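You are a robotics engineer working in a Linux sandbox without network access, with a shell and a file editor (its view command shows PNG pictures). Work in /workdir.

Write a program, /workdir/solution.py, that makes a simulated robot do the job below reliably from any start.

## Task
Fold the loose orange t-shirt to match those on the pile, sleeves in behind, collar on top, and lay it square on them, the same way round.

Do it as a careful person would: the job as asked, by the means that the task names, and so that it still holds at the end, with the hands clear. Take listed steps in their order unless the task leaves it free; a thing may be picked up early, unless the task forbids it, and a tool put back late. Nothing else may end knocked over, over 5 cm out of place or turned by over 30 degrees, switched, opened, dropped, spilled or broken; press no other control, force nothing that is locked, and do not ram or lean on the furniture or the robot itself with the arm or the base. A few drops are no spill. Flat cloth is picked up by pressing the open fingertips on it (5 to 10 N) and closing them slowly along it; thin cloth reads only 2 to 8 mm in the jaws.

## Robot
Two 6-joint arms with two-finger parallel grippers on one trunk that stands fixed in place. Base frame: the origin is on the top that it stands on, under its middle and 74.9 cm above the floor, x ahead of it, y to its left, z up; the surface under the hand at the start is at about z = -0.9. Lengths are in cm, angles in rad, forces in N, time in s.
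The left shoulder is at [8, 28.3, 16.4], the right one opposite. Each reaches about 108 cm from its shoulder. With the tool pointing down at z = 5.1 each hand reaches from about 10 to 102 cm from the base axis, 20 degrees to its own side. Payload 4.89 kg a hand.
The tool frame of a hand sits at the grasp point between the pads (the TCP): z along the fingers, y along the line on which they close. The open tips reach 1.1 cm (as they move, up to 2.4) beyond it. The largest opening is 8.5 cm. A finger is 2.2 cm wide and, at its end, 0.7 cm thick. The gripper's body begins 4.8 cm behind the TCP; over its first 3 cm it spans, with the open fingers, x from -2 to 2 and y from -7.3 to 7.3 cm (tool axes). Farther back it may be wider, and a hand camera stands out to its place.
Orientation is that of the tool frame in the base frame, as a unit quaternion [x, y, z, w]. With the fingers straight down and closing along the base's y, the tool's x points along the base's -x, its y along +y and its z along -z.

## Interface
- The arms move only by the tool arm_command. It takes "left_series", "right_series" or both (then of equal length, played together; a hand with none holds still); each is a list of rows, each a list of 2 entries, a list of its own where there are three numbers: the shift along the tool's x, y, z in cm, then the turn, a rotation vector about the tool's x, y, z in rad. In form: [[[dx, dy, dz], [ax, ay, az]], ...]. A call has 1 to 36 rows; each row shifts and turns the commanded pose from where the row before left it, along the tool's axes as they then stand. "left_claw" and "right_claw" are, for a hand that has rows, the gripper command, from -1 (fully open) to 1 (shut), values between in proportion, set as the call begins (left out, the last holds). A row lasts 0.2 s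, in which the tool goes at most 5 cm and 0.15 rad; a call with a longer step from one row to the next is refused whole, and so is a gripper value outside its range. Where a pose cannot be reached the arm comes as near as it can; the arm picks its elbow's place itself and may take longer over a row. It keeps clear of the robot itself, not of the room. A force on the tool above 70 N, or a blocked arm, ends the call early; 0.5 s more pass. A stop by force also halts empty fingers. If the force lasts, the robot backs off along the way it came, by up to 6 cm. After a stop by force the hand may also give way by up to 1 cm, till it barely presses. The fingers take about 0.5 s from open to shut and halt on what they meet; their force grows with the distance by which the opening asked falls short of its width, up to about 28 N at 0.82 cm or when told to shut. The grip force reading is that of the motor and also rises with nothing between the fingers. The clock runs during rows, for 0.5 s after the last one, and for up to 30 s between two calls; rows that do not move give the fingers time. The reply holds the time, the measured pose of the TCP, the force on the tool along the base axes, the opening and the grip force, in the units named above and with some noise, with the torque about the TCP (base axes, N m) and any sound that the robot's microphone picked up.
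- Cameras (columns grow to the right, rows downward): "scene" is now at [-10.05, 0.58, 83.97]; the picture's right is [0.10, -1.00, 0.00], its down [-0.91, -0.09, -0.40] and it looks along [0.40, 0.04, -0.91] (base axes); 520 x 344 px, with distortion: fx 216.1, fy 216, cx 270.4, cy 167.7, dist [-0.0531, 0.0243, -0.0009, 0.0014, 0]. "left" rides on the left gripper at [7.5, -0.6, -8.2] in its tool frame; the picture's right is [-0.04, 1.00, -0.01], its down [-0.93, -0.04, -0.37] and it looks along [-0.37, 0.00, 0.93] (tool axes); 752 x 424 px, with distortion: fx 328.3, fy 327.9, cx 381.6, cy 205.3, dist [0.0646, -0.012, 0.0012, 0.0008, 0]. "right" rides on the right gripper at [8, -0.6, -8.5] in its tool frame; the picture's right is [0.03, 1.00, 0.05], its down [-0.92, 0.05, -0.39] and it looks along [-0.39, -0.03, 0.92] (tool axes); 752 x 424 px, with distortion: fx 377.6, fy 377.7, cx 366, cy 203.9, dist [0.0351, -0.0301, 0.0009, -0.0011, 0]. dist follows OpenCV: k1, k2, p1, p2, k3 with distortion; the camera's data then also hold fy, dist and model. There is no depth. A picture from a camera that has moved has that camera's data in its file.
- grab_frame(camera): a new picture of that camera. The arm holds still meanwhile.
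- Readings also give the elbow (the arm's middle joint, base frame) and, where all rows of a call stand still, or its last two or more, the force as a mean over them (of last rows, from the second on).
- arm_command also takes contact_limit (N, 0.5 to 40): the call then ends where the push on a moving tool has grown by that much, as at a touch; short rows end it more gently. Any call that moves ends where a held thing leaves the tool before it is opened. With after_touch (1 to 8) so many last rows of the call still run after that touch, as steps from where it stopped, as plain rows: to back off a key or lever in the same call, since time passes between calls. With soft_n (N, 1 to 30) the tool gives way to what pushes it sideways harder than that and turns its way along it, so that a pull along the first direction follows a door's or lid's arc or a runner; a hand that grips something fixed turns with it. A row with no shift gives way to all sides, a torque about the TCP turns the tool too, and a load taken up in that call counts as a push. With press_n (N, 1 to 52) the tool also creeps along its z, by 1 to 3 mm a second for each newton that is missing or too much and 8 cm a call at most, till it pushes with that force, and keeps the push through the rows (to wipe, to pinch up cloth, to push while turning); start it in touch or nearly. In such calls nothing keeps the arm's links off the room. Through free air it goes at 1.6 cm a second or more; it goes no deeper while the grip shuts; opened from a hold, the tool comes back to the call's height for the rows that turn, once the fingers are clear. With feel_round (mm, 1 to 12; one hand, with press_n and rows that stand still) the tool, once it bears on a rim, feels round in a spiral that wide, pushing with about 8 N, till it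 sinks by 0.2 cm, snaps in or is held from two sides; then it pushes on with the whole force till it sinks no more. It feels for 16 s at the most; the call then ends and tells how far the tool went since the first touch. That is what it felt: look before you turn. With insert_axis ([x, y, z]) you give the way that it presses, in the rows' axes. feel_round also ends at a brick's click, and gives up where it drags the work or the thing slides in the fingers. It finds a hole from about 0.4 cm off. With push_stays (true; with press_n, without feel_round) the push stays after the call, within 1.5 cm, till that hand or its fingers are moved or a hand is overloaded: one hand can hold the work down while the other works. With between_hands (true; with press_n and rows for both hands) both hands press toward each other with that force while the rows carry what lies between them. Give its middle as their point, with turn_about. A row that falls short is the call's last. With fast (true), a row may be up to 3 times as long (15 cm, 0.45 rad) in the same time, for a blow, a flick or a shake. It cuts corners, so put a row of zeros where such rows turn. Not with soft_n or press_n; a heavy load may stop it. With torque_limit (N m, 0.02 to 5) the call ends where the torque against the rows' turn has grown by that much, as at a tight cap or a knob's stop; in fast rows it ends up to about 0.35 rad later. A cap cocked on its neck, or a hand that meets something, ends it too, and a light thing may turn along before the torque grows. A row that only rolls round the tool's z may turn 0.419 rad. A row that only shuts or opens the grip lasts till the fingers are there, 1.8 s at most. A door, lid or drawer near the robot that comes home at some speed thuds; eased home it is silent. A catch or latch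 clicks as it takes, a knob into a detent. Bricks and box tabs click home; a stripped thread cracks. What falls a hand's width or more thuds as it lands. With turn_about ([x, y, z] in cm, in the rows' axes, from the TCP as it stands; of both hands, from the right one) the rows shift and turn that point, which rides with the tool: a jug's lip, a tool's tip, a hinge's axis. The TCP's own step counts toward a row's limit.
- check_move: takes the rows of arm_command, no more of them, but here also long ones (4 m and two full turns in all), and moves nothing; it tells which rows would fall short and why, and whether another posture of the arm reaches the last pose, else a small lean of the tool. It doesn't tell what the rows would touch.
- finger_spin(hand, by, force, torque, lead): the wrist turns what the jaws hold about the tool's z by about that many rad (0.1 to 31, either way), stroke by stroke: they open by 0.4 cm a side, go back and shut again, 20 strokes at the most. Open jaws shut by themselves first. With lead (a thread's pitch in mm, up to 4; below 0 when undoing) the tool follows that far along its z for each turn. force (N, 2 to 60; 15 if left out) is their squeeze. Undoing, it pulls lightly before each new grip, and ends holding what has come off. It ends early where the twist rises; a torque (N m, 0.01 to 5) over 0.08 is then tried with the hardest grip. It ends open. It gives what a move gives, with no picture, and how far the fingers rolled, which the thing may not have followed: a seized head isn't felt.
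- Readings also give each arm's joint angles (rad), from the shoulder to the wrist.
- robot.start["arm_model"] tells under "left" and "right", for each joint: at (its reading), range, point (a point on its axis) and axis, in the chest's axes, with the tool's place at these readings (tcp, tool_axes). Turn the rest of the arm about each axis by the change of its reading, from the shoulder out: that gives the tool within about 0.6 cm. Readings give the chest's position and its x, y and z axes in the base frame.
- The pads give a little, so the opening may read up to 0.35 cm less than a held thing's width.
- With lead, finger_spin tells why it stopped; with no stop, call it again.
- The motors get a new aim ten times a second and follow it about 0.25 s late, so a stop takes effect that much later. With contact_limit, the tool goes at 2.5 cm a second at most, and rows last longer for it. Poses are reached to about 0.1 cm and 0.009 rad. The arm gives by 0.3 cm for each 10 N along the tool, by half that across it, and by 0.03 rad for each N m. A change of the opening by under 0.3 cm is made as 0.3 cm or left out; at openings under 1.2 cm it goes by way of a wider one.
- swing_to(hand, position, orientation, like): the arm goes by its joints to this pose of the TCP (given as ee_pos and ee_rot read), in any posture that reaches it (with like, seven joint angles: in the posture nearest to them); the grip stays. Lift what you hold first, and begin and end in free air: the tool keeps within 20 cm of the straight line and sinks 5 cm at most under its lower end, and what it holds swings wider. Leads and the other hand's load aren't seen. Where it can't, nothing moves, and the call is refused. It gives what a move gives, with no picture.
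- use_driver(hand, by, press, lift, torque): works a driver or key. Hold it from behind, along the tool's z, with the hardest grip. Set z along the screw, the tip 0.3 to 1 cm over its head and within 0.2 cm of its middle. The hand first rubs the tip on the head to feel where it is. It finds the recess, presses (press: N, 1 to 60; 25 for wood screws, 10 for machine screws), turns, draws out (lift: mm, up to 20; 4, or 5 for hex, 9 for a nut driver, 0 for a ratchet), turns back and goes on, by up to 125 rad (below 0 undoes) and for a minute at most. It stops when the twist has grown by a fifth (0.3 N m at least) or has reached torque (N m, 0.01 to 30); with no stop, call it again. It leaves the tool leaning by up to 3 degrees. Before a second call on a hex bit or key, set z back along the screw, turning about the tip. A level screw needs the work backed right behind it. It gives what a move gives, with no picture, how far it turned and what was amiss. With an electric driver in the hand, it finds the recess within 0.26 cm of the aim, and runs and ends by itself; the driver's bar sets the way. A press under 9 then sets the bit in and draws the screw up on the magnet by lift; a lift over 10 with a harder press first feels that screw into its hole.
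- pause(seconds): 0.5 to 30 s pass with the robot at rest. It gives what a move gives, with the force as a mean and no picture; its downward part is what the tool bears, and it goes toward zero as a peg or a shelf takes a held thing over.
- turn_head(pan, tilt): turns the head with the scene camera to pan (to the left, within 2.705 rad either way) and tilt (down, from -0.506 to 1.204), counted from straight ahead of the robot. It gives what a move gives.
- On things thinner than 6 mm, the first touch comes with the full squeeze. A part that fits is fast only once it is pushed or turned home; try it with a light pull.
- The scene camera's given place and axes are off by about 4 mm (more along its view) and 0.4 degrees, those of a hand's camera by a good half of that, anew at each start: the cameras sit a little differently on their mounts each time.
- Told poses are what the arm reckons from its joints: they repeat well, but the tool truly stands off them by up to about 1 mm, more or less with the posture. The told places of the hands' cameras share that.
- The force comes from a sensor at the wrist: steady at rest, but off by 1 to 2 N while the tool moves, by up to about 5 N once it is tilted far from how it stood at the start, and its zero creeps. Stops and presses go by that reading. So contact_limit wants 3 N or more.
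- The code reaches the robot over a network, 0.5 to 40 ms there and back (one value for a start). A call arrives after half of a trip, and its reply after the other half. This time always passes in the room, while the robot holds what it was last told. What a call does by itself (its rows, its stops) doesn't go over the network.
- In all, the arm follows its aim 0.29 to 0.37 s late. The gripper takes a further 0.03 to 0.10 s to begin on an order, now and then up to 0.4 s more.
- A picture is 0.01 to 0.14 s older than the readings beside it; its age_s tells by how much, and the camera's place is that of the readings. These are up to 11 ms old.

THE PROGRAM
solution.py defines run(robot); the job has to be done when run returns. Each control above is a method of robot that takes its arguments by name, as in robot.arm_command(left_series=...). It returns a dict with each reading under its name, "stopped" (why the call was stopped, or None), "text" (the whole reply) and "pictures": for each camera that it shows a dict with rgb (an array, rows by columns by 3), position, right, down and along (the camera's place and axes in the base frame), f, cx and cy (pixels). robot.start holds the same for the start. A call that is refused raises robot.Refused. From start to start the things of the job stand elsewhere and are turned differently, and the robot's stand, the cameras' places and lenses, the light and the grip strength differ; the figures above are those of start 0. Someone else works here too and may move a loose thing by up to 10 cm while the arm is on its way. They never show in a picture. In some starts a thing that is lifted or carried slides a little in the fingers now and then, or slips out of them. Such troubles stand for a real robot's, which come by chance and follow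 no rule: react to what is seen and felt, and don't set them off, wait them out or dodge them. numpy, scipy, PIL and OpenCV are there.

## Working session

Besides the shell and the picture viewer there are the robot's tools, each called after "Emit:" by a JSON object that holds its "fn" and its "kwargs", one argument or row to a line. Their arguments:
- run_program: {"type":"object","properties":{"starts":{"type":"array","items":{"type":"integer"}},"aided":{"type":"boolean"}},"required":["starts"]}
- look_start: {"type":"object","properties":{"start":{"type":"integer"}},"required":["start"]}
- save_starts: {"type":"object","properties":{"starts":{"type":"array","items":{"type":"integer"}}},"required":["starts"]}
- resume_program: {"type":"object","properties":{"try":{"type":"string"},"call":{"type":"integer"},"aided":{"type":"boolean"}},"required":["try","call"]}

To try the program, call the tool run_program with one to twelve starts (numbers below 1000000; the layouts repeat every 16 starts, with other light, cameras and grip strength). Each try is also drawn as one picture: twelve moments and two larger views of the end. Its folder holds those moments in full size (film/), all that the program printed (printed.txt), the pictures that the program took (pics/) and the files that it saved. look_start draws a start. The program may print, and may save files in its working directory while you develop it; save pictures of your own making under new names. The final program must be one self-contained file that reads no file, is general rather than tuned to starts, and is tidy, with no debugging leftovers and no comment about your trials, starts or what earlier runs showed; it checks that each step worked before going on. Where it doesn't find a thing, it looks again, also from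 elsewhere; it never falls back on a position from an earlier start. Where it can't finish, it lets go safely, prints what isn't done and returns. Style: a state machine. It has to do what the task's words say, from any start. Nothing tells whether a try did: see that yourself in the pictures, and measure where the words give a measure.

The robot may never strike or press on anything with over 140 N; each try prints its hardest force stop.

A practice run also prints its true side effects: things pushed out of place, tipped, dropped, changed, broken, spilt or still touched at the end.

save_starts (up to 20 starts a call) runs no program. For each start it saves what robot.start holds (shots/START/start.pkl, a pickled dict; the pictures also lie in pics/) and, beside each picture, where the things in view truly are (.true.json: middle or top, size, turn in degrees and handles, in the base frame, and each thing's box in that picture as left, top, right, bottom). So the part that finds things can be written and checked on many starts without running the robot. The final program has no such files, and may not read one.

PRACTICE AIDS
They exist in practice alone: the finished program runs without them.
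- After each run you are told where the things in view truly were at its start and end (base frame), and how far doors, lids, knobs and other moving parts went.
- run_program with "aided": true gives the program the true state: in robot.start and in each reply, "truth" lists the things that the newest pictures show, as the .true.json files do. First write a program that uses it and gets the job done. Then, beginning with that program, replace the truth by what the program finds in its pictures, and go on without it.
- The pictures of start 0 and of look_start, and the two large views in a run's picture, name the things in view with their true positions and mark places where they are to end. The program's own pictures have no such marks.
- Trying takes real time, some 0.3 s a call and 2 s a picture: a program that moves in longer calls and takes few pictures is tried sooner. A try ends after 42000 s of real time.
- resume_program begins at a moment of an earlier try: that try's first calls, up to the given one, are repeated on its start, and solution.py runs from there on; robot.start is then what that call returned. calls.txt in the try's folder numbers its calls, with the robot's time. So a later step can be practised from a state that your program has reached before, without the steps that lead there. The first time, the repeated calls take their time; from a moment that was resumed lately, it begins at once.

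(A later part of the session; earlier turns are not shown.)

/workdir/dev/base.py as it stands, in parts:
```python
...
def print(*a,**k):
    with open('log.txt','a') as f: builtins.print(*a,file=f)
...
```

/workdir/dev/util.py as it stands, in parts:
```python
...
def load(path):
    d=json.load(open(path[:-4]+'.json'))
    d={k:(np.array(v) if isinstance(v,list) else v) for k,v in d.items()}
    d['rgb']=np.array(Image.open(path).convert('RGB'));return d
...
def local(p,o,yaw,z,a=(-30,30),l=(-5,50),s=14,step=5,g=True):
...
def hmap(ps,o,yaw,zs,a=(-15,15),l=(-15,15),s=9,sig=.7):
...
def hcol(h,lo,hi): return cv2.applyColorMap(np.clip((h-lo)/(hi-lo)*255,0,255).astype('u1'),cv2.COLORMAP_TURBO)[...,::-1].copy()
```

```bash
cd /workdir && cat dev/e8.py dev/e7a.py dev/base.py dev/mont.py dev/fake.py; ls runs/014_start0 runs/014_start0/pics runs/014_start1/pics
```

```text
def bar(S,s,h,t=0,td=1,ys=(40.3,1.9)):
    R=down(S.yaw,t,S.yaw+np.pi/2)
    return {'left':(S(s,ys[0],h),R),'right':(S(s,ys[1],h),R)}
def swing(b,P,S,s,h,n=14):
    c0=P(0,21.1,38);c1=S(s,21.1,h);L=[]
    for i in range(1,n+1):
        f=.5-.5*np.cos(np.pi*i/n);y=P.yaw+(S.yaw-P.yaw)*f
        L.append(bar(Frame(c0+(c1-c0)*f-21.1*dirv(y),y),0,0))
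    playL(b,L+[L[-1]]*6)
def unpinch(b,S,e):
    b.stay(HANDS,1,claw={h:claw_for(2.5) for h in HANDS})
    playL(b,[bar(S,*x) for x in line(e,(e[0]+4,e[1]+2,e[2]),1.5)+line((e[0]+4,e[1]+2,e[2]),(e[0]+4,15,0),2.5)])
def refit(b,S):
    t=truth(b);d=np.array(t['neck'])-S(0,43.1);d[2]=0
    return Frame(S.o+d,S.yaw)
def look_strip(b,S):
    b.go({'right':([40,-35,20],down(0))},claw={'right':-1},step=5)
    stereo(b,'left',S(0,22),-S.u,'strip',36)
    return refit(b,S)
def z2(b,P,S,Fs,Fh,d,bulge,step):
    R=down(P.yaw)
    pinch(b,{'left':(P(Fs,40.2),R),'right':(P(Fh,2.0),R)},6)
    b.go(bar(P,0,38),step=3);swing(b,P,S,11.5,38)
    m=(-8+d,19-d,0);e=(7.5,3,.5)
    playL(b,[bar(S,*x) for x in line((11.5,38,0),m,step)+[m]+arc(m,e,step,bulge)])
    unpinch(b,S,e)
    return look_strip(b,S)
def arc(p,q,step,bulge):
    L=line(p,q,step);n=len(L);sg=np.sign((q[0]-p[0])*(p[1]-q[1]))
    return [x+np.array([sg*.707,.707,0])*bulge*np.sin(np.pi*(i+1)/n) for i,x in enumerate(L)]
def pr(S,s,h,t=0,half=6.0,splay=.3):
    return {hd:(S(sg*half,s,h),lean(S.yaw,t)*lean(S.yaw+sg*np.pi/2,splay)*down(S.yaw+sg*np.pi/2)) for hd,sg in (('left',-1),('right',1))}
def apart(b,S,l): b.go({'left':(S(-20,l+8,20),down(-.3)),'right':(S(12,l-8,20),down(1.4))},step=5)
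def half2(b,S,half,splay,l=21.8):
    apart(b,S,l);g=lambda s,h,t=0:pr(S,l+s,h,t,half,splay)
    pinch(b,g(0,.4),6)
    playL(b,[g(*x) for x in line((0,3,0),(12,25,0),3)+line((12,25,0),(-11,3.5,.5))])
    b.stay(HANDS,1,claw={h:claw_for(3) for h in HANDS})
    playL(b,[g(*x) for x in line((-11,3.5,.5),(-15,5.5,.5),1.5)+line((-15,5.5,.5),(-15,16,0),2.5)])
    return Frame(S(0,l),S.yaw)
def down2(b,P,S,F,W2,sl,loss):
    R=down(P.yaw)
    pinch(b,{'left':(P(-F,40.2),R),'right':(P(-F,2.0),R)},6)
    b.go(bar(P,0,38),step=3);swing(b,P,S,-27,37)
    e=(8.3,3,.5)
    playL(b,[bar(S,*x) for x in line((-27,37,0),e,2.5)]);unpinch(b,S,e)
    S=refit(b,S);R=down(S.yaw)
    G={'left':sl,'right':(15.0,2.0)}
    pinch(b,{h:(S(-a,l),R) for h,(a,l) in G.items()},W2)
    L=[];n=16
    for i in range(1,n+1):
        th=np.pi*i/n;f=i/n
        L.append({h:(S(-F-(a-F)*np.cos(th)-loss*f,l,2.9+.5*f+.75*max(a-F-3,0)*np.sin(th)),down(S.yaw,.6*f,S.yaw+np.pi/2)) for h,(a,l) in G.items()})
    playL(b,L)
    b.stay(HANDS,1,claw={h:claw_for(2.5) for h in HANDS})
    b.go({h:(b.cmd[h][0]+3*S.u+2*Z,None) for h in HANDS},step=1.5)
    b.go({h:(b.cmd[h][0]+[0,0,10],R) for h in HANDS})
    S=look_strip(b,S);apart(b,S,8)
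    g=lambda s,h,t=0:pr(S,s,h,t,5.7,.3)
    pinch(b,g(1.5,.3),5)
    n=22;L=[]
    for i in range(1,n+1):
        th=np.pi*i/n;f=i/n
        L.append(g(20.5-19*np.cos(th),3.2+1.3*f+13*np.sin(th),.5*-f))
    playL(b,L)
    b.stay(HANDS,1,claw={h:claw_for(3) for h in HANDS})
    playL(b,[g(*x) for x in line((39.5,4.5,-.5),(44,6,-.5),1.5)+line((44,6,-.5),(44,16,0))])
    return Frame(S(0,33.3),S.yaw)
def scoop(b,K,H,edge,depth,yaw):
    W=depth+1.7
    b.go({H:(K(0,edge+depth-W/2,8),down(yaw))},claw={H:claw_for(W)},step=5)
    b.go({H:(K(0,edge+depth-W/2,ext(W)+.8),down(yaw,.08,K.yaw))},step=2.5)
    b.stay([H],4,press_n=7,tag='press')
    ws=np.linspace(W,1.3,6)
    for w0,w in zip(ws,ws[1:]):
        b.go({H:(b.cmd[H][0]+K.v*(w0-w)/2+Z*(ext(w)-ext(w0)),None)},claw={H:claw_for(w)},press_n=6,tag='step')
    b.go({H:(b.cmd[H][0]+.5*Z,None)},claw={H:1},tag='tight')
def carry2(b,K,Q,s0,depth,yaw0,yaw,tilt=.6,H='right'):
    Lh=22.2-depth
    b.play({H:[tip(K(0,s,h),down(yaw0)) for s,h,t in line((s0,1,0),(s0+Lh-2,Lh+1,0),2)]})
    b.go({H:(b.cmd[H][0]+7*Z,None)})
    b.go({H:tip([55,-15,27],down((yaw+yaw0)/2))},turn=.1)
    b.go({H:tip(Q(0,11,Lh+3),down(yaw))},hold=3,turn=.1)
    b.go({'left':look_pose([50,-6,27],Q(0,0,6))},step=5);snap(b,'left','hang3')
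    e=(-11.3+depth,1.8,tilt)
    P=lambda s,h,t:tip(Q(0,s,h),down(yaw,t,Q.yaw))
    b.play({H:[P(*x) for x in line((11,Lh+3,0),(10.3,Lh+.5,0),1.5)+line((10.3,Lh+.5,0),e,2)]});snap(b,'left','laid')
    b.go({H:low(Q,0,e[0]-.6,.5,tilt,3.5,yaw)},claw={H:claw_for(3.5)})
    b.play({H:[low(Q,0,s,h,t,3.5,yaw) for s,h,t in line((e[0]-.6,.5,tilt),(-12.5,.7,tilt),1.2)+line((-12.5,.7,tilt),(-15,15,0),1.8)]})
    look(b,Q,'top')
def run(robot):
    b=Bot(robot); k=which(robot); print('start',k); i=(k-5)//16
    P=true_frame(robot.start['truth']);H='right'
    Q=Frame([54.3,-42.8,4.9],np.radians(19.5));y=np.radians(60);S=Frame(np.array([47,3,P.o[2]])-22*dirv(y),y)
    if i<5: K=down2(b,P,S,*[(8.7,3,(23.2,32.3),1),(8.7,4,(21.5,34),1),(8.7,4,(24,33),1),(8.7,5,(20,33.5),.5),(8.7,4,(21.5,34),.5)][i])
    else:
        v=[(8.6,8.6,0,0,1.5,6,.3),(8.6,8.6,0,0,1.5,4,.45),(8.6,8.6,0,1.5,1.5,6,.3),(8.6,8.6,0,1.5,1.5,4,.45),(8.6,8.6,0,3,1.5,6,.3),(8.6,8.6,0,3,1.5,4,.45),(9.3,9,0,1.5,2.5,4,.45)][i-5]
        S=z2(b,P,S,*v[:5]);K=half2(b,S,*v[5:])
    pickle.dump((K.o,K.yaw),open('K.pkl','wb'))
    apart(b,S,20);b.go({'left':([45,40,30],down(0))},claw={'left':-1},step=5)
    stereo(b,H,K.o,-K.u,'half',32);t=truth(b)
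    p=b.pic(H);ls=np.arange(-18,-5,.1);from_=np.array([K(0,l,1.3) for l in ls])-p['position']
    u=p['f']*(from_@p['right'])/(from_@p['along'])+p['cx'];v=p['fy']*(from_@p['down'])/(from_@p['along'])+p['cy']
    c=p['rgb'][v.astype(int),u.astype(int)].astype(float);o=(c[:,0]>1.4*c[:,2])|(c.sum(1)<.55*c[0].sum())
    edge=ls[o.argmax()] if o.any() else -11.7;print('edge',edge)
    yaw0=K.yaw+(np.pi/2 if i<5 else -np.pi/2)
    if i<5: yaw0-=np.pi
    scoop(b,K,H,edge,4.2,yaw0)
    carry2(b,K,Q,edge+4.2,4.2,yaw0,Q.yaw+(np.pi/2 if i<5 else -np.pi/2))
    pat(b,Q,0)
def truth(b):
    b.pic('scene');return [t for t in b.lastpic['truth'] if t['name']=='orange t-shirt'][0]
def snap(b,c,name):
    p=b.pic(c);cv2.imwrite(f'v_{name}.png',p['rgb'][...,::-1])
    import json;json.dump({k:np.asarray(v).tolist() for k,v in p.items() if k!='rgb'},open(f'v_{name}.json','w'))
def playL(b,L,**kw): return b.play({h:[x[h] for x in L] for h in L[0]},**kw)
def tip(p,R): return (np.array(p)-2.4*R.apply([0,0,1]),R)
def stereo(b,H,c,up,name,h=34):
    up=np.array(up,float);r=np.cross([0,0,-1],up)
    for j,sg in enumerate((-1,1)):
        e=np.array(c)+sg*4*r-2*up
        b.go({H:look_pose(e+h*Z,e,up)},claw={H:-1},step=5,hold=1);snap(b,H,name+str(j))
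def zfold(b,P,Fs,Fh,ds=0,dh=0,tilt=.5):
    z0=P.o[2];R=down(P.yaw);X=54
    pinch(b,{'left':(P(Fs,40.2),R),'right':(P(Fh,2.0),R)},6)
    b.go({'left':(P(0,40.3,38),R),'right':(P(0,1.9,38),R)},step=4)
    def bar(c,yaw,t=0): 
        R=down(yaw,t,np.pi)
        return {'left':(c+19.2*dirv(yaw),R),'right':(c-19.2*dirv(yaw),R)}
    def lay(L,**kw): playL(b,[bar(np.array([X+s,0,z0+h]),np.pi/2,t) for s,h,t in L],**kw)
    c0=P(0,21.1,38);c1=np.array([X+3,0,z0+38]);n=10
    playL(b,[bar(c0+(c1-c0)*i/n,P.yaw+(np.pi/2-P.yaw)*i/n) for i in range(1,n+1)])
    e=(-1,3,tilt)
    paths={}
    for h,y,d in (('left',19.2,ds),('right',-19.2,dh)):
        m=(-16.5+d,19-d,0)
        L=list(np.linspace((3,38,0),m,11)[1:])+list(np.linspace(m,e,10)[1:])
        paths[h]=[(np.array([X+s,y,z0+hh]),down(np.pi/2,t,np.pi)) for s,hh,t in L]
    b.play(paths)
    b.stay(HANDS,1,claw={h:claw_for(2.5) for h in HANDS})
    lay(line(e,(e[0]+4,e[1]+2,e[2]),1.5)+line((e[0]+4,e[1]+2,e[2]),(e[0]+4,15,0),2.5))
    b.go({'right':([40,-35,20],down(0))},claw={'right':-1},step=5)
    stereo(b,'left',[X-8,0,0],(-1,0,0),'strip',36);t=truth(b)
    return Frame([t['neck'][0],t['neck'][1]-43.1,z0],np.pi/2)
def pair(S,s,h,t=0,half=6.0,splay=.3):
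    out={}
    for hd,sg in (('left',1),('right',-1)):
        yaw=S.yaw-np.pi/2+(np.pi if sg>0 else 0)
        out[hd]=(S(sg*half,s,h),lean(S.yaw,t)*lean(S.yaw+sg*np.pi/2,splay)*down(yaw))
    return out
def half_lay(b,S,l=21.8):
    b.go({'left':(S(12,l+10,20),down(-1.5)),'right':(S(-10,l-12,20),down(0))},step=5)
    pinch(b,pair(S,l,.4),6)
    playL(b,[pair(S,l+s,h,t) for s,h,t in line((0,3,0),(14,27,0),3)+line((14,27,0),(-11,3.5,.5))])
    return Frame(S(0,l),S.yaw)
def let_go(b,K,hands):
    b.stay(hands,1,claw={h:claw_for(3) for h in hands})
    playL(b,[{h:pair(K,*x)[h] for h in hands} for x in line((-11,3.5,.5),(-15,5.5,.5),1.5)+line((-15,5.5,.5),(-15,16,0),2.5)])
def left_away(b,K):
    b.go({'left':(K(10,25,25),down(-1.5))},step=5)
    b.go({'left':(K(10,35,25),down(0))},claw={'left':-1},step=5)
    b.go({'left':look_pose(K.o+[22,32,22],K.o+[0,0,12])},step=5)
def ext(w): return 2.4-1.3*(w/8.5)**2
def low(K,a,s,h,t,w,yaw):
    """pose with lower finger's lowest point at K(a,s,h)"""
    d=np.sin(t)*K.v-np.cos(t)*Z;n=-np.cos(t)*K.v-np.sin(t)*Z
    return (K(a,s,h)-ext(w)*d-(w/2+.7)*n,down(yaw,t,K.yaw))
def carry(b,K,Q,s0,t0,depth,tilt,H='right'):
    Lh=22.2-depth
    snap(b,'left','pinch')
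    b.play({H:[tip(K(0,s,h),down(0,t,K.yaw)) for s,h,t in line((s0,1,t0),(s0+Lh-2,Lh+1,0),2,bulge=0)]})
    b.go({H:(b.cmd[H][0]+7*Z,None)});snap(b,'left','hang')
    yaw=Q.yaw-np.pi/2
    b.go({'left':([50,25,30],down(0))},step=5)
    b.go({H:tip(Q(0,11,Lh+3),down(yaw))},hold=3)
    b.go({'left':look_pose([50,-6,27],Q(0,0,6))},step=5);snap(b,'left','hang3')
    e=(-12+depth,1.8,tilt)
    P=lambda s,h,t:tip(Q(0,s,h),down(yaw,t,Q.yaw))
    b.play({H:[P(*x) for x in line((11,Lh+3,0),(10.3,Lh+.5,0),1.5)+line((10.3,Lh+.5,0),e,2,bulge=.6)]});snap(b,'left','laid')
    b.go({H:low(Q,0,e[0]-.6,.5,tilt,3.5,yaw)},claw={H:claw_for(3.5)})
    b.play({H:[low(Q,0,s,h,t,3.5,yaw) for s,h,t in line((e[0]-.6,.5,tilt),(-14,.7,tilt),1.2)+line((-14,.7,tilt),(-16,15,0),1.8)]})
    look(b,Q,'top')
def look(b,Q,name):
    stereo(b,'right',Q.o,-Q.v,name,32);snap(b,'left',name+'side');truth(b)
def pat(b,Q,spread):
    H='right';R=down(Q.yaw)
    for l in ((-6,3) if spread else (-8,-3,3,7)):
        b.go({H:(Q(0,l,8),R)},claw={H:claw_for(4 if spread else 8.4)})
        b.go({H:(Q(0,l,3),R)},step=2.5)
        b.stay([H],4,press_n=3 if spread else 6,tag='pat')
        if spread:
            for w in (5.5,7,8.4): b.stay([H],2,press_n=3,claw={H:claw_for(w)})
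        b.go({H:(Q(0,l,8),R)})
    look(b,Q,'pat')
import time, pickle
import numpy as np, cv2
from scipy.spatial.transform import Rotation as Rot, Slerp
HANDS=('left','right')
import builtins
def print(*a,**k):
    with open('log.txt','a') as f: builtins.print(*a,file=f)
def down(yaw,tilt=0.0,tilt_dir=0.0):
    """yaw 0: closes along base y, camera toward base -x. tilt: fingers lean so that they point toward tilt_dir"""
    R=Rot.from_euler('z',yaw)*Rot.from_quat([0,1,0,0])
    ax=np.array([np.sin(tilt_dir),-np.cos(tilt_dir),0])
    return Rot.from_rotvec(ax*tilt)*R
class Bot:
    def __init__(s,robot):
        s.r=robot; s.last=robot.start; s.cmd={}; s.n=0; s.t0=time.time()
        for h in HANDS: s.sync(h)
    def sync(s,h): s.cmd[h]=(s.pos(h),Rot.from_quat(s.last[h+'_ee_rot']))
    def pos(s,h): return np.array(s.last[h+'_ee_pos'],float)
    def log(s,tag=''):
        l=s.last
        print(f"[{time.time()-s.t0:.0f}s t={l['t']}] {tag} {(l['stopped'] or '')[:60]}",*[f"| {h[0]} {l[h+'_ee_pos']} e{np.linalg.norm(s.cmd[h][0]-s.pos(h)):.1f} F{l[h+'_force']} w{l[h+'_gripper_width']} g{l[h+'_gripper_force']}" for h in HANDS],flush=True)
    def play(s,paths,claw={},tag='',**kw):
        n=max(len(p) for p in paths.values())
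        for i in range(0,n,36):
            a=dict(kw)
            for h,path in paths.items():
                path=list(path)+[path[-1]]*(n-len(path)); p,R=s.cmd[h]; rows=[]
                for q,Q in path[i:i+36]:
                    rows.append([R.inv().apply(q-p).tolist(),(R.inv()*Q).as_rotvec().tolist()]); p,R=np.array(q,float),Q
                a[h+'_series']=rows; s.cmd[h]=(p,R)
                if h in claw: a[h+'_claw']=float(claw[h])
            s.last=s.r.arm_command(**a)
            if s.last['stopped'] or 'press_n' in kw:
                for h in paths: s.sync(h)
            s.log(tag)
            if any(np.linalg.norm(s.cmd[h][0]-s.pos(h))>1.5 for h in paths):
                print('SHORT',s.last['text'].split('head pan')[1],s.last['left_joint angles'],s.last['right_joint angles'])
                for h in paths: s.sync(h)
            if s.last['stopped']: break
        return s.last
    def go(s,goals,step=4.0,turn=0.13,hold=0,**kw):
        n=1
        goals={h:(np.array(q,float),Q if Q is not None else s.cmd[h][1]) for h,(q,Q) in goals.items()}
        for h,(q,Q) in goals.items():
            p,R=s.cmd[h]; n=max(n,int(np.ceil(np.linalg.norm(q-p)/step)),int(np.ceil((R.inv()*Q).magnitude()/turn)))
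        paths={}
        for h,(q,Q) in goals.items():
            p,R=s.cmd[h]; v=(R.inv()*Q).as_rotvec()
            paths[h]=[(p+(q-p)*k/n,R*Rot.from_rotvec(v*k/n)) for k in range(1,n+1)]+[(q,Q)]*hold
        return s.play(paths,**kw)
    def stay(s,hands,n=1,**kw): return s.play({h:[s.cmd[h]]*n for h in hands},**kw)
    def pic(s,c):
        r=s.r.grab_frame(camera=c); print(f'[{time.time()-s.t0:.0f}s] pic',c,[(t['own_corners'],t['neck'],t['top_z']) for t in r.get('truth',[]) if t['name']=='orange t-shirt'] if c=='scene' else ''); s.lastpic=r
        return r['pictures'][c]
def claw_for(w): return 1-2*w/8.5
def look_pose(eye,target,up=(0,0,1)):
    """tool pose that puts the hand camera at eye looking at target"""
    eye=np.array(eye,float);a=np.array(target,float)-eye;a/=np.linalg.norm(a)
    r=np.cross(a,up);r/=np.linalg.norm(r);d=np.cross(a,r)
    C=np.array([[0,1,0],[-.925,0,-.38],[-.38,0,.925]]).T
    R=Rot.from_matrix(np.array([r,d,a]).T@C.T)
    return eye-R.apply([7.7,-.6,-8.3]),R

Z=np.array([0,0,1.])
def dirv(a): return np.array([np.cos(a),np.sin(a),0])
class Frame:
    def __init__(s,o,yaw): s.o=np.array(o,float);s.yaw=yaw;s.v=dirv(yaw);s.u=dirv(yaw-np.pi/2)
    def __call__(s,a,l,z=0): return s.o+a*s.u+l*s.v+z*Z
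def true_frame(T):
    sh=[t for t in T if t['name']=='orange t-shirt'][0]
    c=np.array(sh['own_corners']); o=(c[0]+c[1])/2; v=np.array(sh['neck'])-o
    return Frame(o,np.arctan2(v[1],v[0]))
def rows_of(b,paths):
    a={}
    for h,path in paths.items():
        p,R=b.cmd[h]; rows=[]
        for q,Q in path:
            rows.append([R.inv().apply(np.array(q)-p).tolist(),(R.inv()*Q).as_rotvec().tolist()]); p,R=np.array(q,float),Q
        a[h+'_series']=rows
    return a
def lean(d,t): return Rot.from_rotvec(np.array([np.sin(d),-np.cos(d),0])*t)
def pinch(b,goals,W,N=7,zt=2.0):
    b.go({h:(p+8*Z,R) for h,(p,R) in goals.items()},claw={h:claw_for(W) for h in goals},step=5)
    b.go({h:(p+zt*Z,R) for h,(p,R) in goals.items()},step=2.5)
    b.stay(goals,2,press_n=N,tag='press')
    b.stay(goals,1,press_n=N,claw={h:1 for h in goals},tag='close')
    b.go({h:(b.cmd[h][0]+.6*Z,None) for h in goals},claw={h:1 for h in goals},tag='tight')
def line(p,q,step=2.5,bulge=0):
    p=np.array(p,float);q=np.array(q,float);n=int(np.ceil(np.linalg.norm((q-p)[:2])/step))
    return [p+(q-p)*i/n+np.array([.707,.707,0])*bulge*np.sin(np.pi*i/n) for i in range(1,n+1)]
import sys,glob
from PIL import Image,ImageDraw
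out=sys.argv[1];cols=int(sys.argv[2]);w=int(sys.argv[3]);fs=sys.argv[4:]
ims=[Image.open(f).convert('RGB') for f in fs]
h=max(int(i.height*w/i.width) for i in ims[:1])
W=Image.new('RGB',(cols*w,h*((len(ims)+cols-1)//cols)))
for k,(i,f) in enumerate(zip(ims,fs)):
    s=min(w/i.width,h/i.height);i=i.resize((int(i.width*s),int(i.height*s)),Image.LANCZOS)
    ImageDraw.Draw(i).text((3,3),f.split('/')[1]+' '+f.split('/')[-1][:-4],fill=(255,255,0))
    W.paste(i,(w*(k%cols),h*(k//cols)))
W.save(out)
import sys,pickle,json,numpy as np
sys.path.insert(0,'/workdir')
from scipy.spatial.transform import Rotation as Rot
class Fake:
    class Refused(Exception): pass
    def __init__(s,k):
        s.start=pickle.load(open(f'/workdir/shots/{k}/start.pkl','rb'))
        T=json.load(open(f'/workdir/shots/{k}/pics/000_scene.true.json'))
        s.start['truth']=T if isinstance(T,list) else T['things'];s.s=dict(s.start);s.s['stopped']=None
    def arm_command(s,**k):
        for h in ('left','right'):
            if h+'_series' not in k: continue
            assert 0<len(k[h+'_series'])<=36
            p=np.array(s.s[h+'_ee_pos']);R=Rot.from_quat(s.s[h+'_ee_rot'])
            for d,a in k[h+'_series']:
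                assert np.linalg.norm(d)<=5.001 and np.linalg.norm(a)<=.15,(d,a)
                p=p+R.apply(d);R=R*Rot.from_rotvec(a)
            s.s[h+'_ee_pos']=p.round(2).tolist();s.s[h+'_ee_rot']=R.as_quat().tolist()
        return dict(s.s)
    def grab_frame(s,camera): return dict(s.s)
import os;os.chdir('/tmp')
import solution;solution.run(Fake(int(sys.argv[1])));print('ok')
runs/014_start0:
T.pkl
calls.txt
film
film.png
pics
printed.txt
solution.py

runs/014_start0/pics:
000_left.json
000_left.png
000_right.json
000_right.png
000_scene.json
000_scene.png
004_scene.json
004_scene.png
006_scene.json
006_scene.png
010_left.json
010_left.png
012_left.json
012_left.png
016_right.json
016_right.png
018_right.json
018_right.png

runs/014_start1/pics:
000_left.json
000_left.png
000_right.json
000_right.png
000_scene.json
000_scene.png
004_scene.json
004_scene.png
006_scene.json
006_scene.png
009_left.json
009_left.png
011_left.json
011_left.png
```

```bash
cd /workdir && fs=""; for s in 1 6 11 12 13 15; do fs="$fs $(ls runs/014_start$s/pics/*scene.png | tail -2 | tr '\n' ' ')"; done; echo $fs; python dev/mont.py /tmp/m.png 4 480 $fs
```

```text
runs/014_start1/pics/004_scene.png runs/014_start1/pics/006_scene.png runs/014_start6/pics/004_scene.png runs/014_start6/pics/006_scene.png runs/014_start11/pics/004_scene.png runs/014_start11/pics/006_scene.png runs/014_start12/pics/004_scene.png runs/014_start12/pics/006_scene.png runs/014_start13/pics/004_scene.png runs/014_start13/pics/006_scene.png runs/014_start15/pics/004_scene.png runs/014_start15/pics/006_scene.png
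```

View /tmp/m.png

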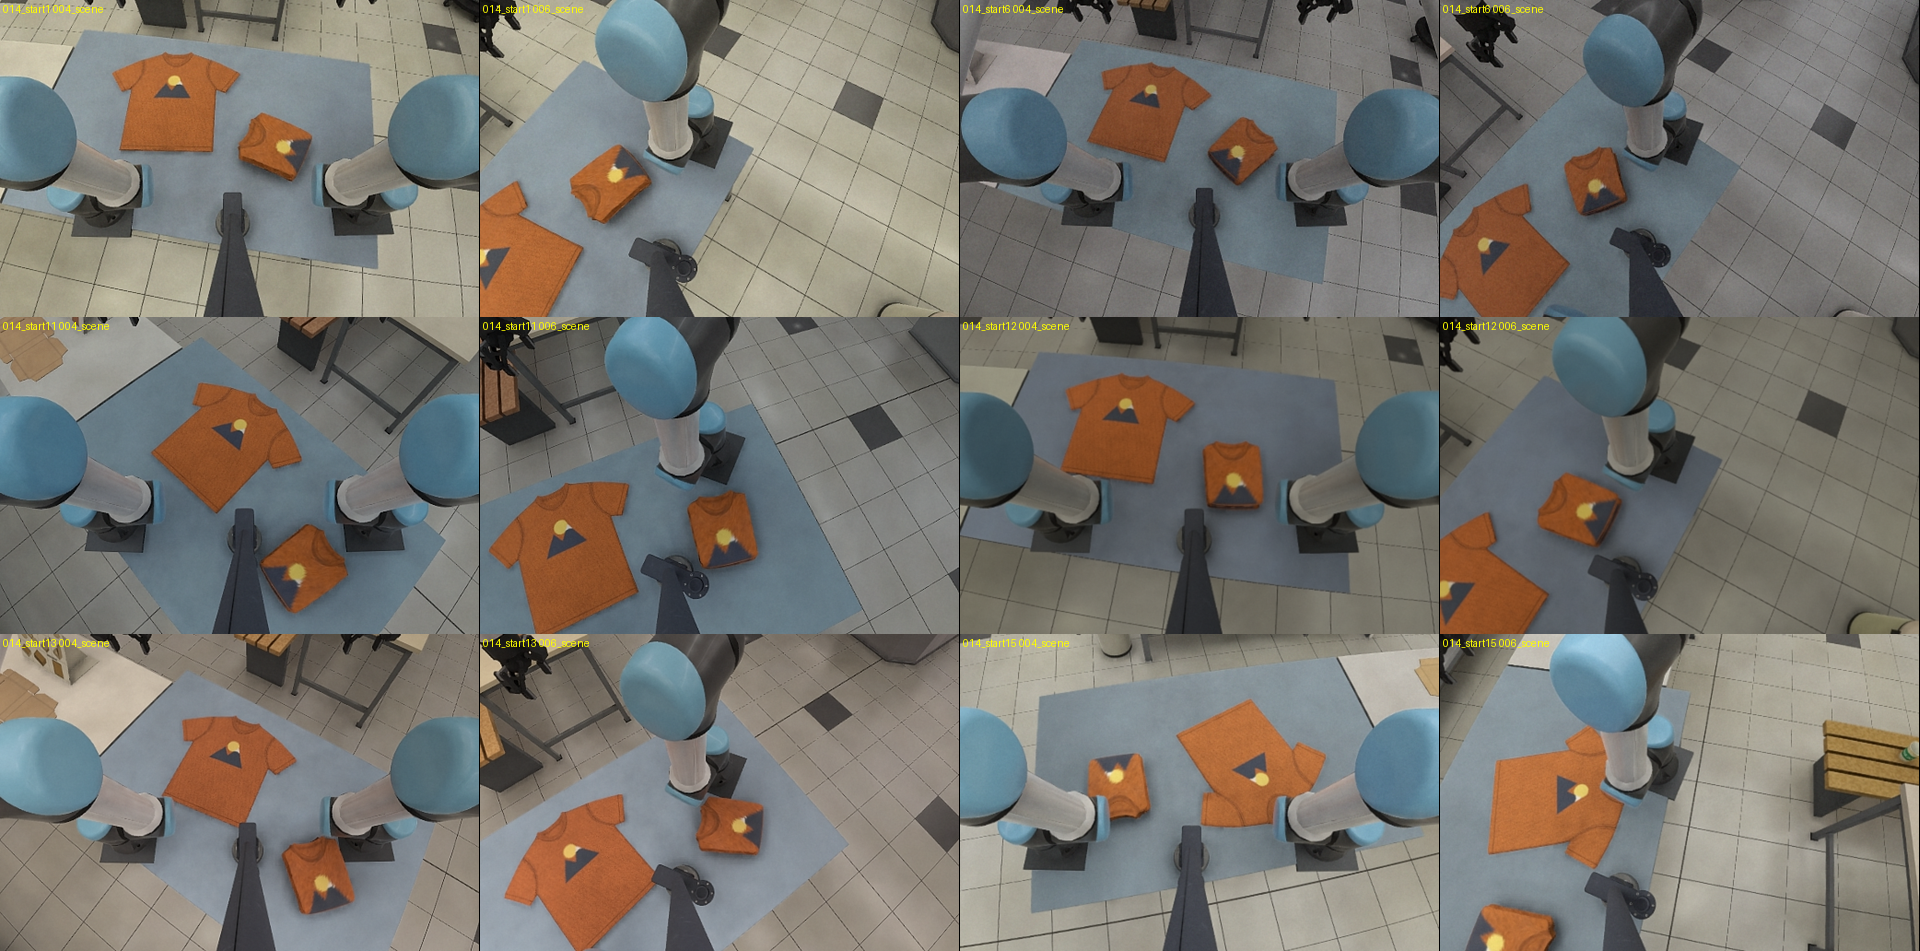

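```bash
cd /workdir && python -c "
import pickle,json
for s in (0,1,3,4,6,7,10,11,12,13,14,15):
    T=pickle.load(open(f'runs/014_start{s}/T.pkl','rb'));print(s,[t['name'] for t in T])
T=pickle.load(open(f'runs/014_start0/T.pkl','rb'))
for t in T[:4]: print(t)
"; fs=""; for s in 0 3 4 7 10 14; do fs="$fs $(ls runs/014_start$s/pics/01*_{left,right}.png 2>/dev/null| sort | tail -3 | tr '\n' ' ')"; done; python dev/mont.py /tmp/m.png 3 600 $fs
```

```text
0 ['orange t-shirt', 'folded orange t-shirt', 'folded orange t-shirt', 'folded orange t-shirt', 'orange t-shirt', 'folded orange t-shirt', 'folded orange t-shirt', 'folded orange t-shirt']
1 ['orange t-shirt', 'orange t-shirt']
3 ['orange t-shirt', 'folded orange t-shirt', 'folded orange t-shirt', 'folded orange t-shirt', 'orange t-shirt', 'folded orange t-shirt', 'folded orange t-shirt', 'folded orange t-shirt']
4 ['orange t-shirt', 'folded orange t-shirt', 'folded orange t-shirt', 'folded orange t-shirt', 'orange t-shirt', 'folded orange t-shirt', 'folded orange t-shirt', 'folded orange t-shirt']
6 ['orange t-shirt', 'orange t-shirt']
7 ['orange t-shirt', 'folded orange t-shirt', 'folded orange t-shirt', 'folded orange t-shirt', 'orange t-shirt', 'folded orange t-shirt', 'folded orange t-shirt', 'folded orange t-shirt']
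10 ['orange t-shirt', 'folded orange t-shirt', 'folded orange t-shirt', 'folded orange t-shirt', 'orange t-shirt', 'folded orange t-shirt', 'folded orange t-shirt', 'folded orange t-shirt']
11 ['orange t-shirt', 'orange t-shirt']
12 ['orange t-shirt', 'orange t-shirt']
13 ['orange t-shirt', 'orange t-shirt']
14 ['orange t-shirt', 'folded orange t-shirt', 'folded orange t-shirt', 'folded orange t-shirt', 'orange t-shirt', 'folded orange t-shirt', 'folded orange t-shirt', 'folded orange t-shirt']
15 ['orange t-shirt', 'orange t-shirt']
{'name': 'orange t-shirt', 'centre': [33.4, 2.9, -0.7], 'corners': [[59.4, -6.2, -0.8], [22.8, 28.5, -0.6], [5.4, -2.5, -0.8], [29.6, -25.3, -0.7]], 'top_z': 0.1, 'own_corners': [[5.4, -2.5, -0.8], [29.6, -25.3, -0.7], [59.4, -6.2, -0.8], [22.8, 28.5, -0.6]], 'lies_open': 1.0, 'neck': [47.3, 17.7, -0.8]}
{'name': 'folded orange t-shirt', 'centre': [60.5, -28.2, 4.0], 'corners': [[72.9, -24.5, 4.6], [56.3, -16.0, 4.7], [49.2, -35.2, 4.2], [61.6, -41.6, 4.1]], 'top_z': 5.1}
{'name': 'folded orange t-shirt', 'centre': [60.0, -27.8, 2.0], 'corners': [[72.3, -24.0, 2.7], [55.6, -15.7, 2.6], [48.8, -35.1, 2.3], [61.4, -41.2, 2.2]], 'top_z': 3.0}
{'name': 'folded orange t-shirt', 'centre': [60.3, -28.6, 0.0], 'corners': [[72.7, -25.3, 0.7], [60.0, -15.5, 0.6], [48.8, -35.3, 0.3], [61.1, -42.0, 0.3]], 'top_z': 1.0}
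```

View /tmp/m.png

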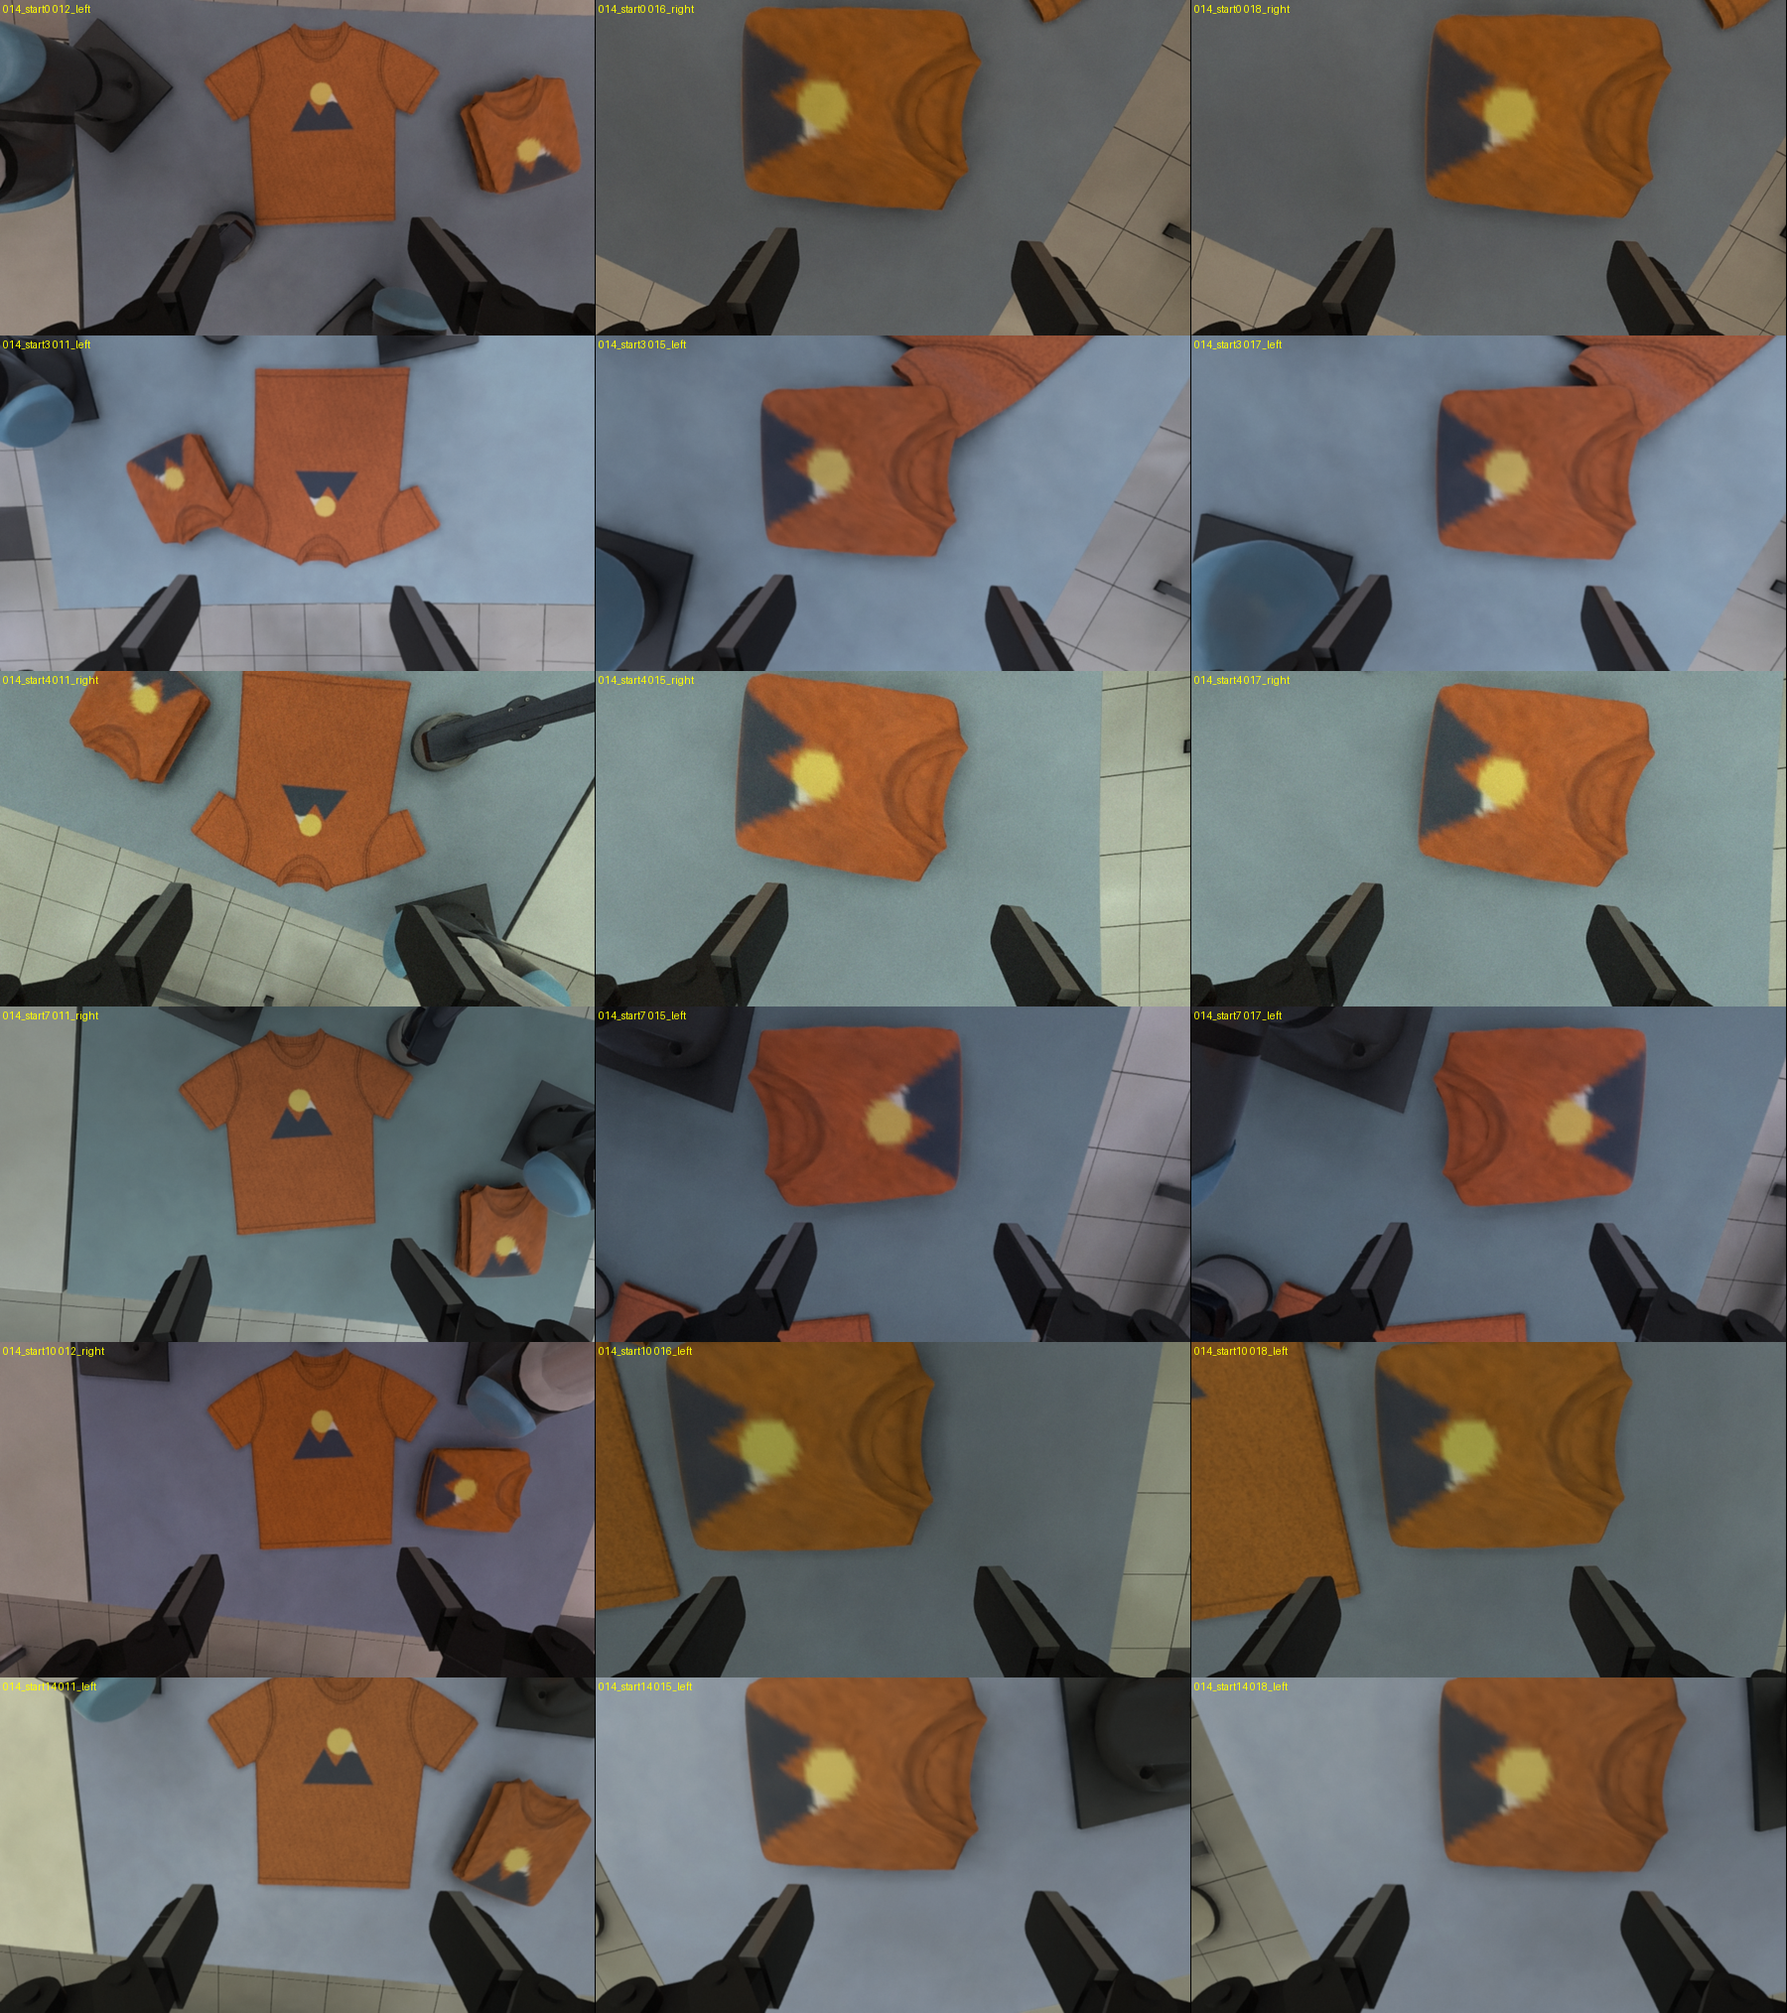

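```bash
cd /workdir && cat > dev/pile.py <<'E'
import sys,glob;sys.path.insert(0,'dev')
from util import *
D={0:65,3:15,4:41,7:200,10:90,14:165}
out=[];out2=[]
for s in D:
    T=pickle.load(open(f'runs/014_start{s}/T.pkl','rb'))
    P=sorted([t for t in T[:4] if t['name'].startswith('folded')],key=lambda t:-t['top_z']);p=P[0]
    fs=sorted(f for f in glob.glob(f'runs/014_start{s}/pics/*.png') if 'scene' not in f)[-2:]
    ps=[load(f) for f in fs];y=np.radians(D[s])
    zs=np.arange(p['top_z']-2.5,p['top_z']+1.5,.1)
    h,c,im=hmap(ps,p['centre'],y,zs,(-13,13),(-14,14),s=8)
    z=np.median(h[60:160,60:150]);print(s,p['top_z'],z,T[0]['centre'][2],[np.round(np.array(q['centre'])-p['centre'],1) for q in P[1:]])
    out.append(local(ps[0],p['centre'],y,z,(-13,13),(-14,14),s=22,step=2));out2.append(cv2.resize(hcol(h,z-1.5,z+1.5),(286,308)))
cv2.imwrite('/tmp/m.png',np.vstack([np.hstack(out[:3]),np.hstack(out[3:]),np.hstack(out2)])[...,::-1])
E
python dev/pile.py
```

```text
0 5.1 4.500000000000002 -0.7 [array([-0.5,  0.4, -2. ]), array([-0.2, -0.4, -4. ])]
3 5.4 5.000000000000002 -0.2 [array([-0.1,  0.6, -2. ]), array([-0.4, -0.1, -4. ])]
4 5.8 5.400000000000002 0.0 [array([-0.3,  0.5, -2. ]), array([-0.4, -0.3, -4. ])]
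7 5.9 5.100000000000001 0.1 [array([ 0.2, -0.5, -2. ]), array([ 0.4,  0.2, -4. ])]
10 5.4 4.8000000000000025 -0.4 [array([-0.6,  0.1, -2. ]), array([ 0. , -0.5, -3.9])]
14 5.3 5.000000000000002 -0.5 [array([-0.3, -0.5, -2. ]), array([ 0.4, -0.1, -3.9])]
```

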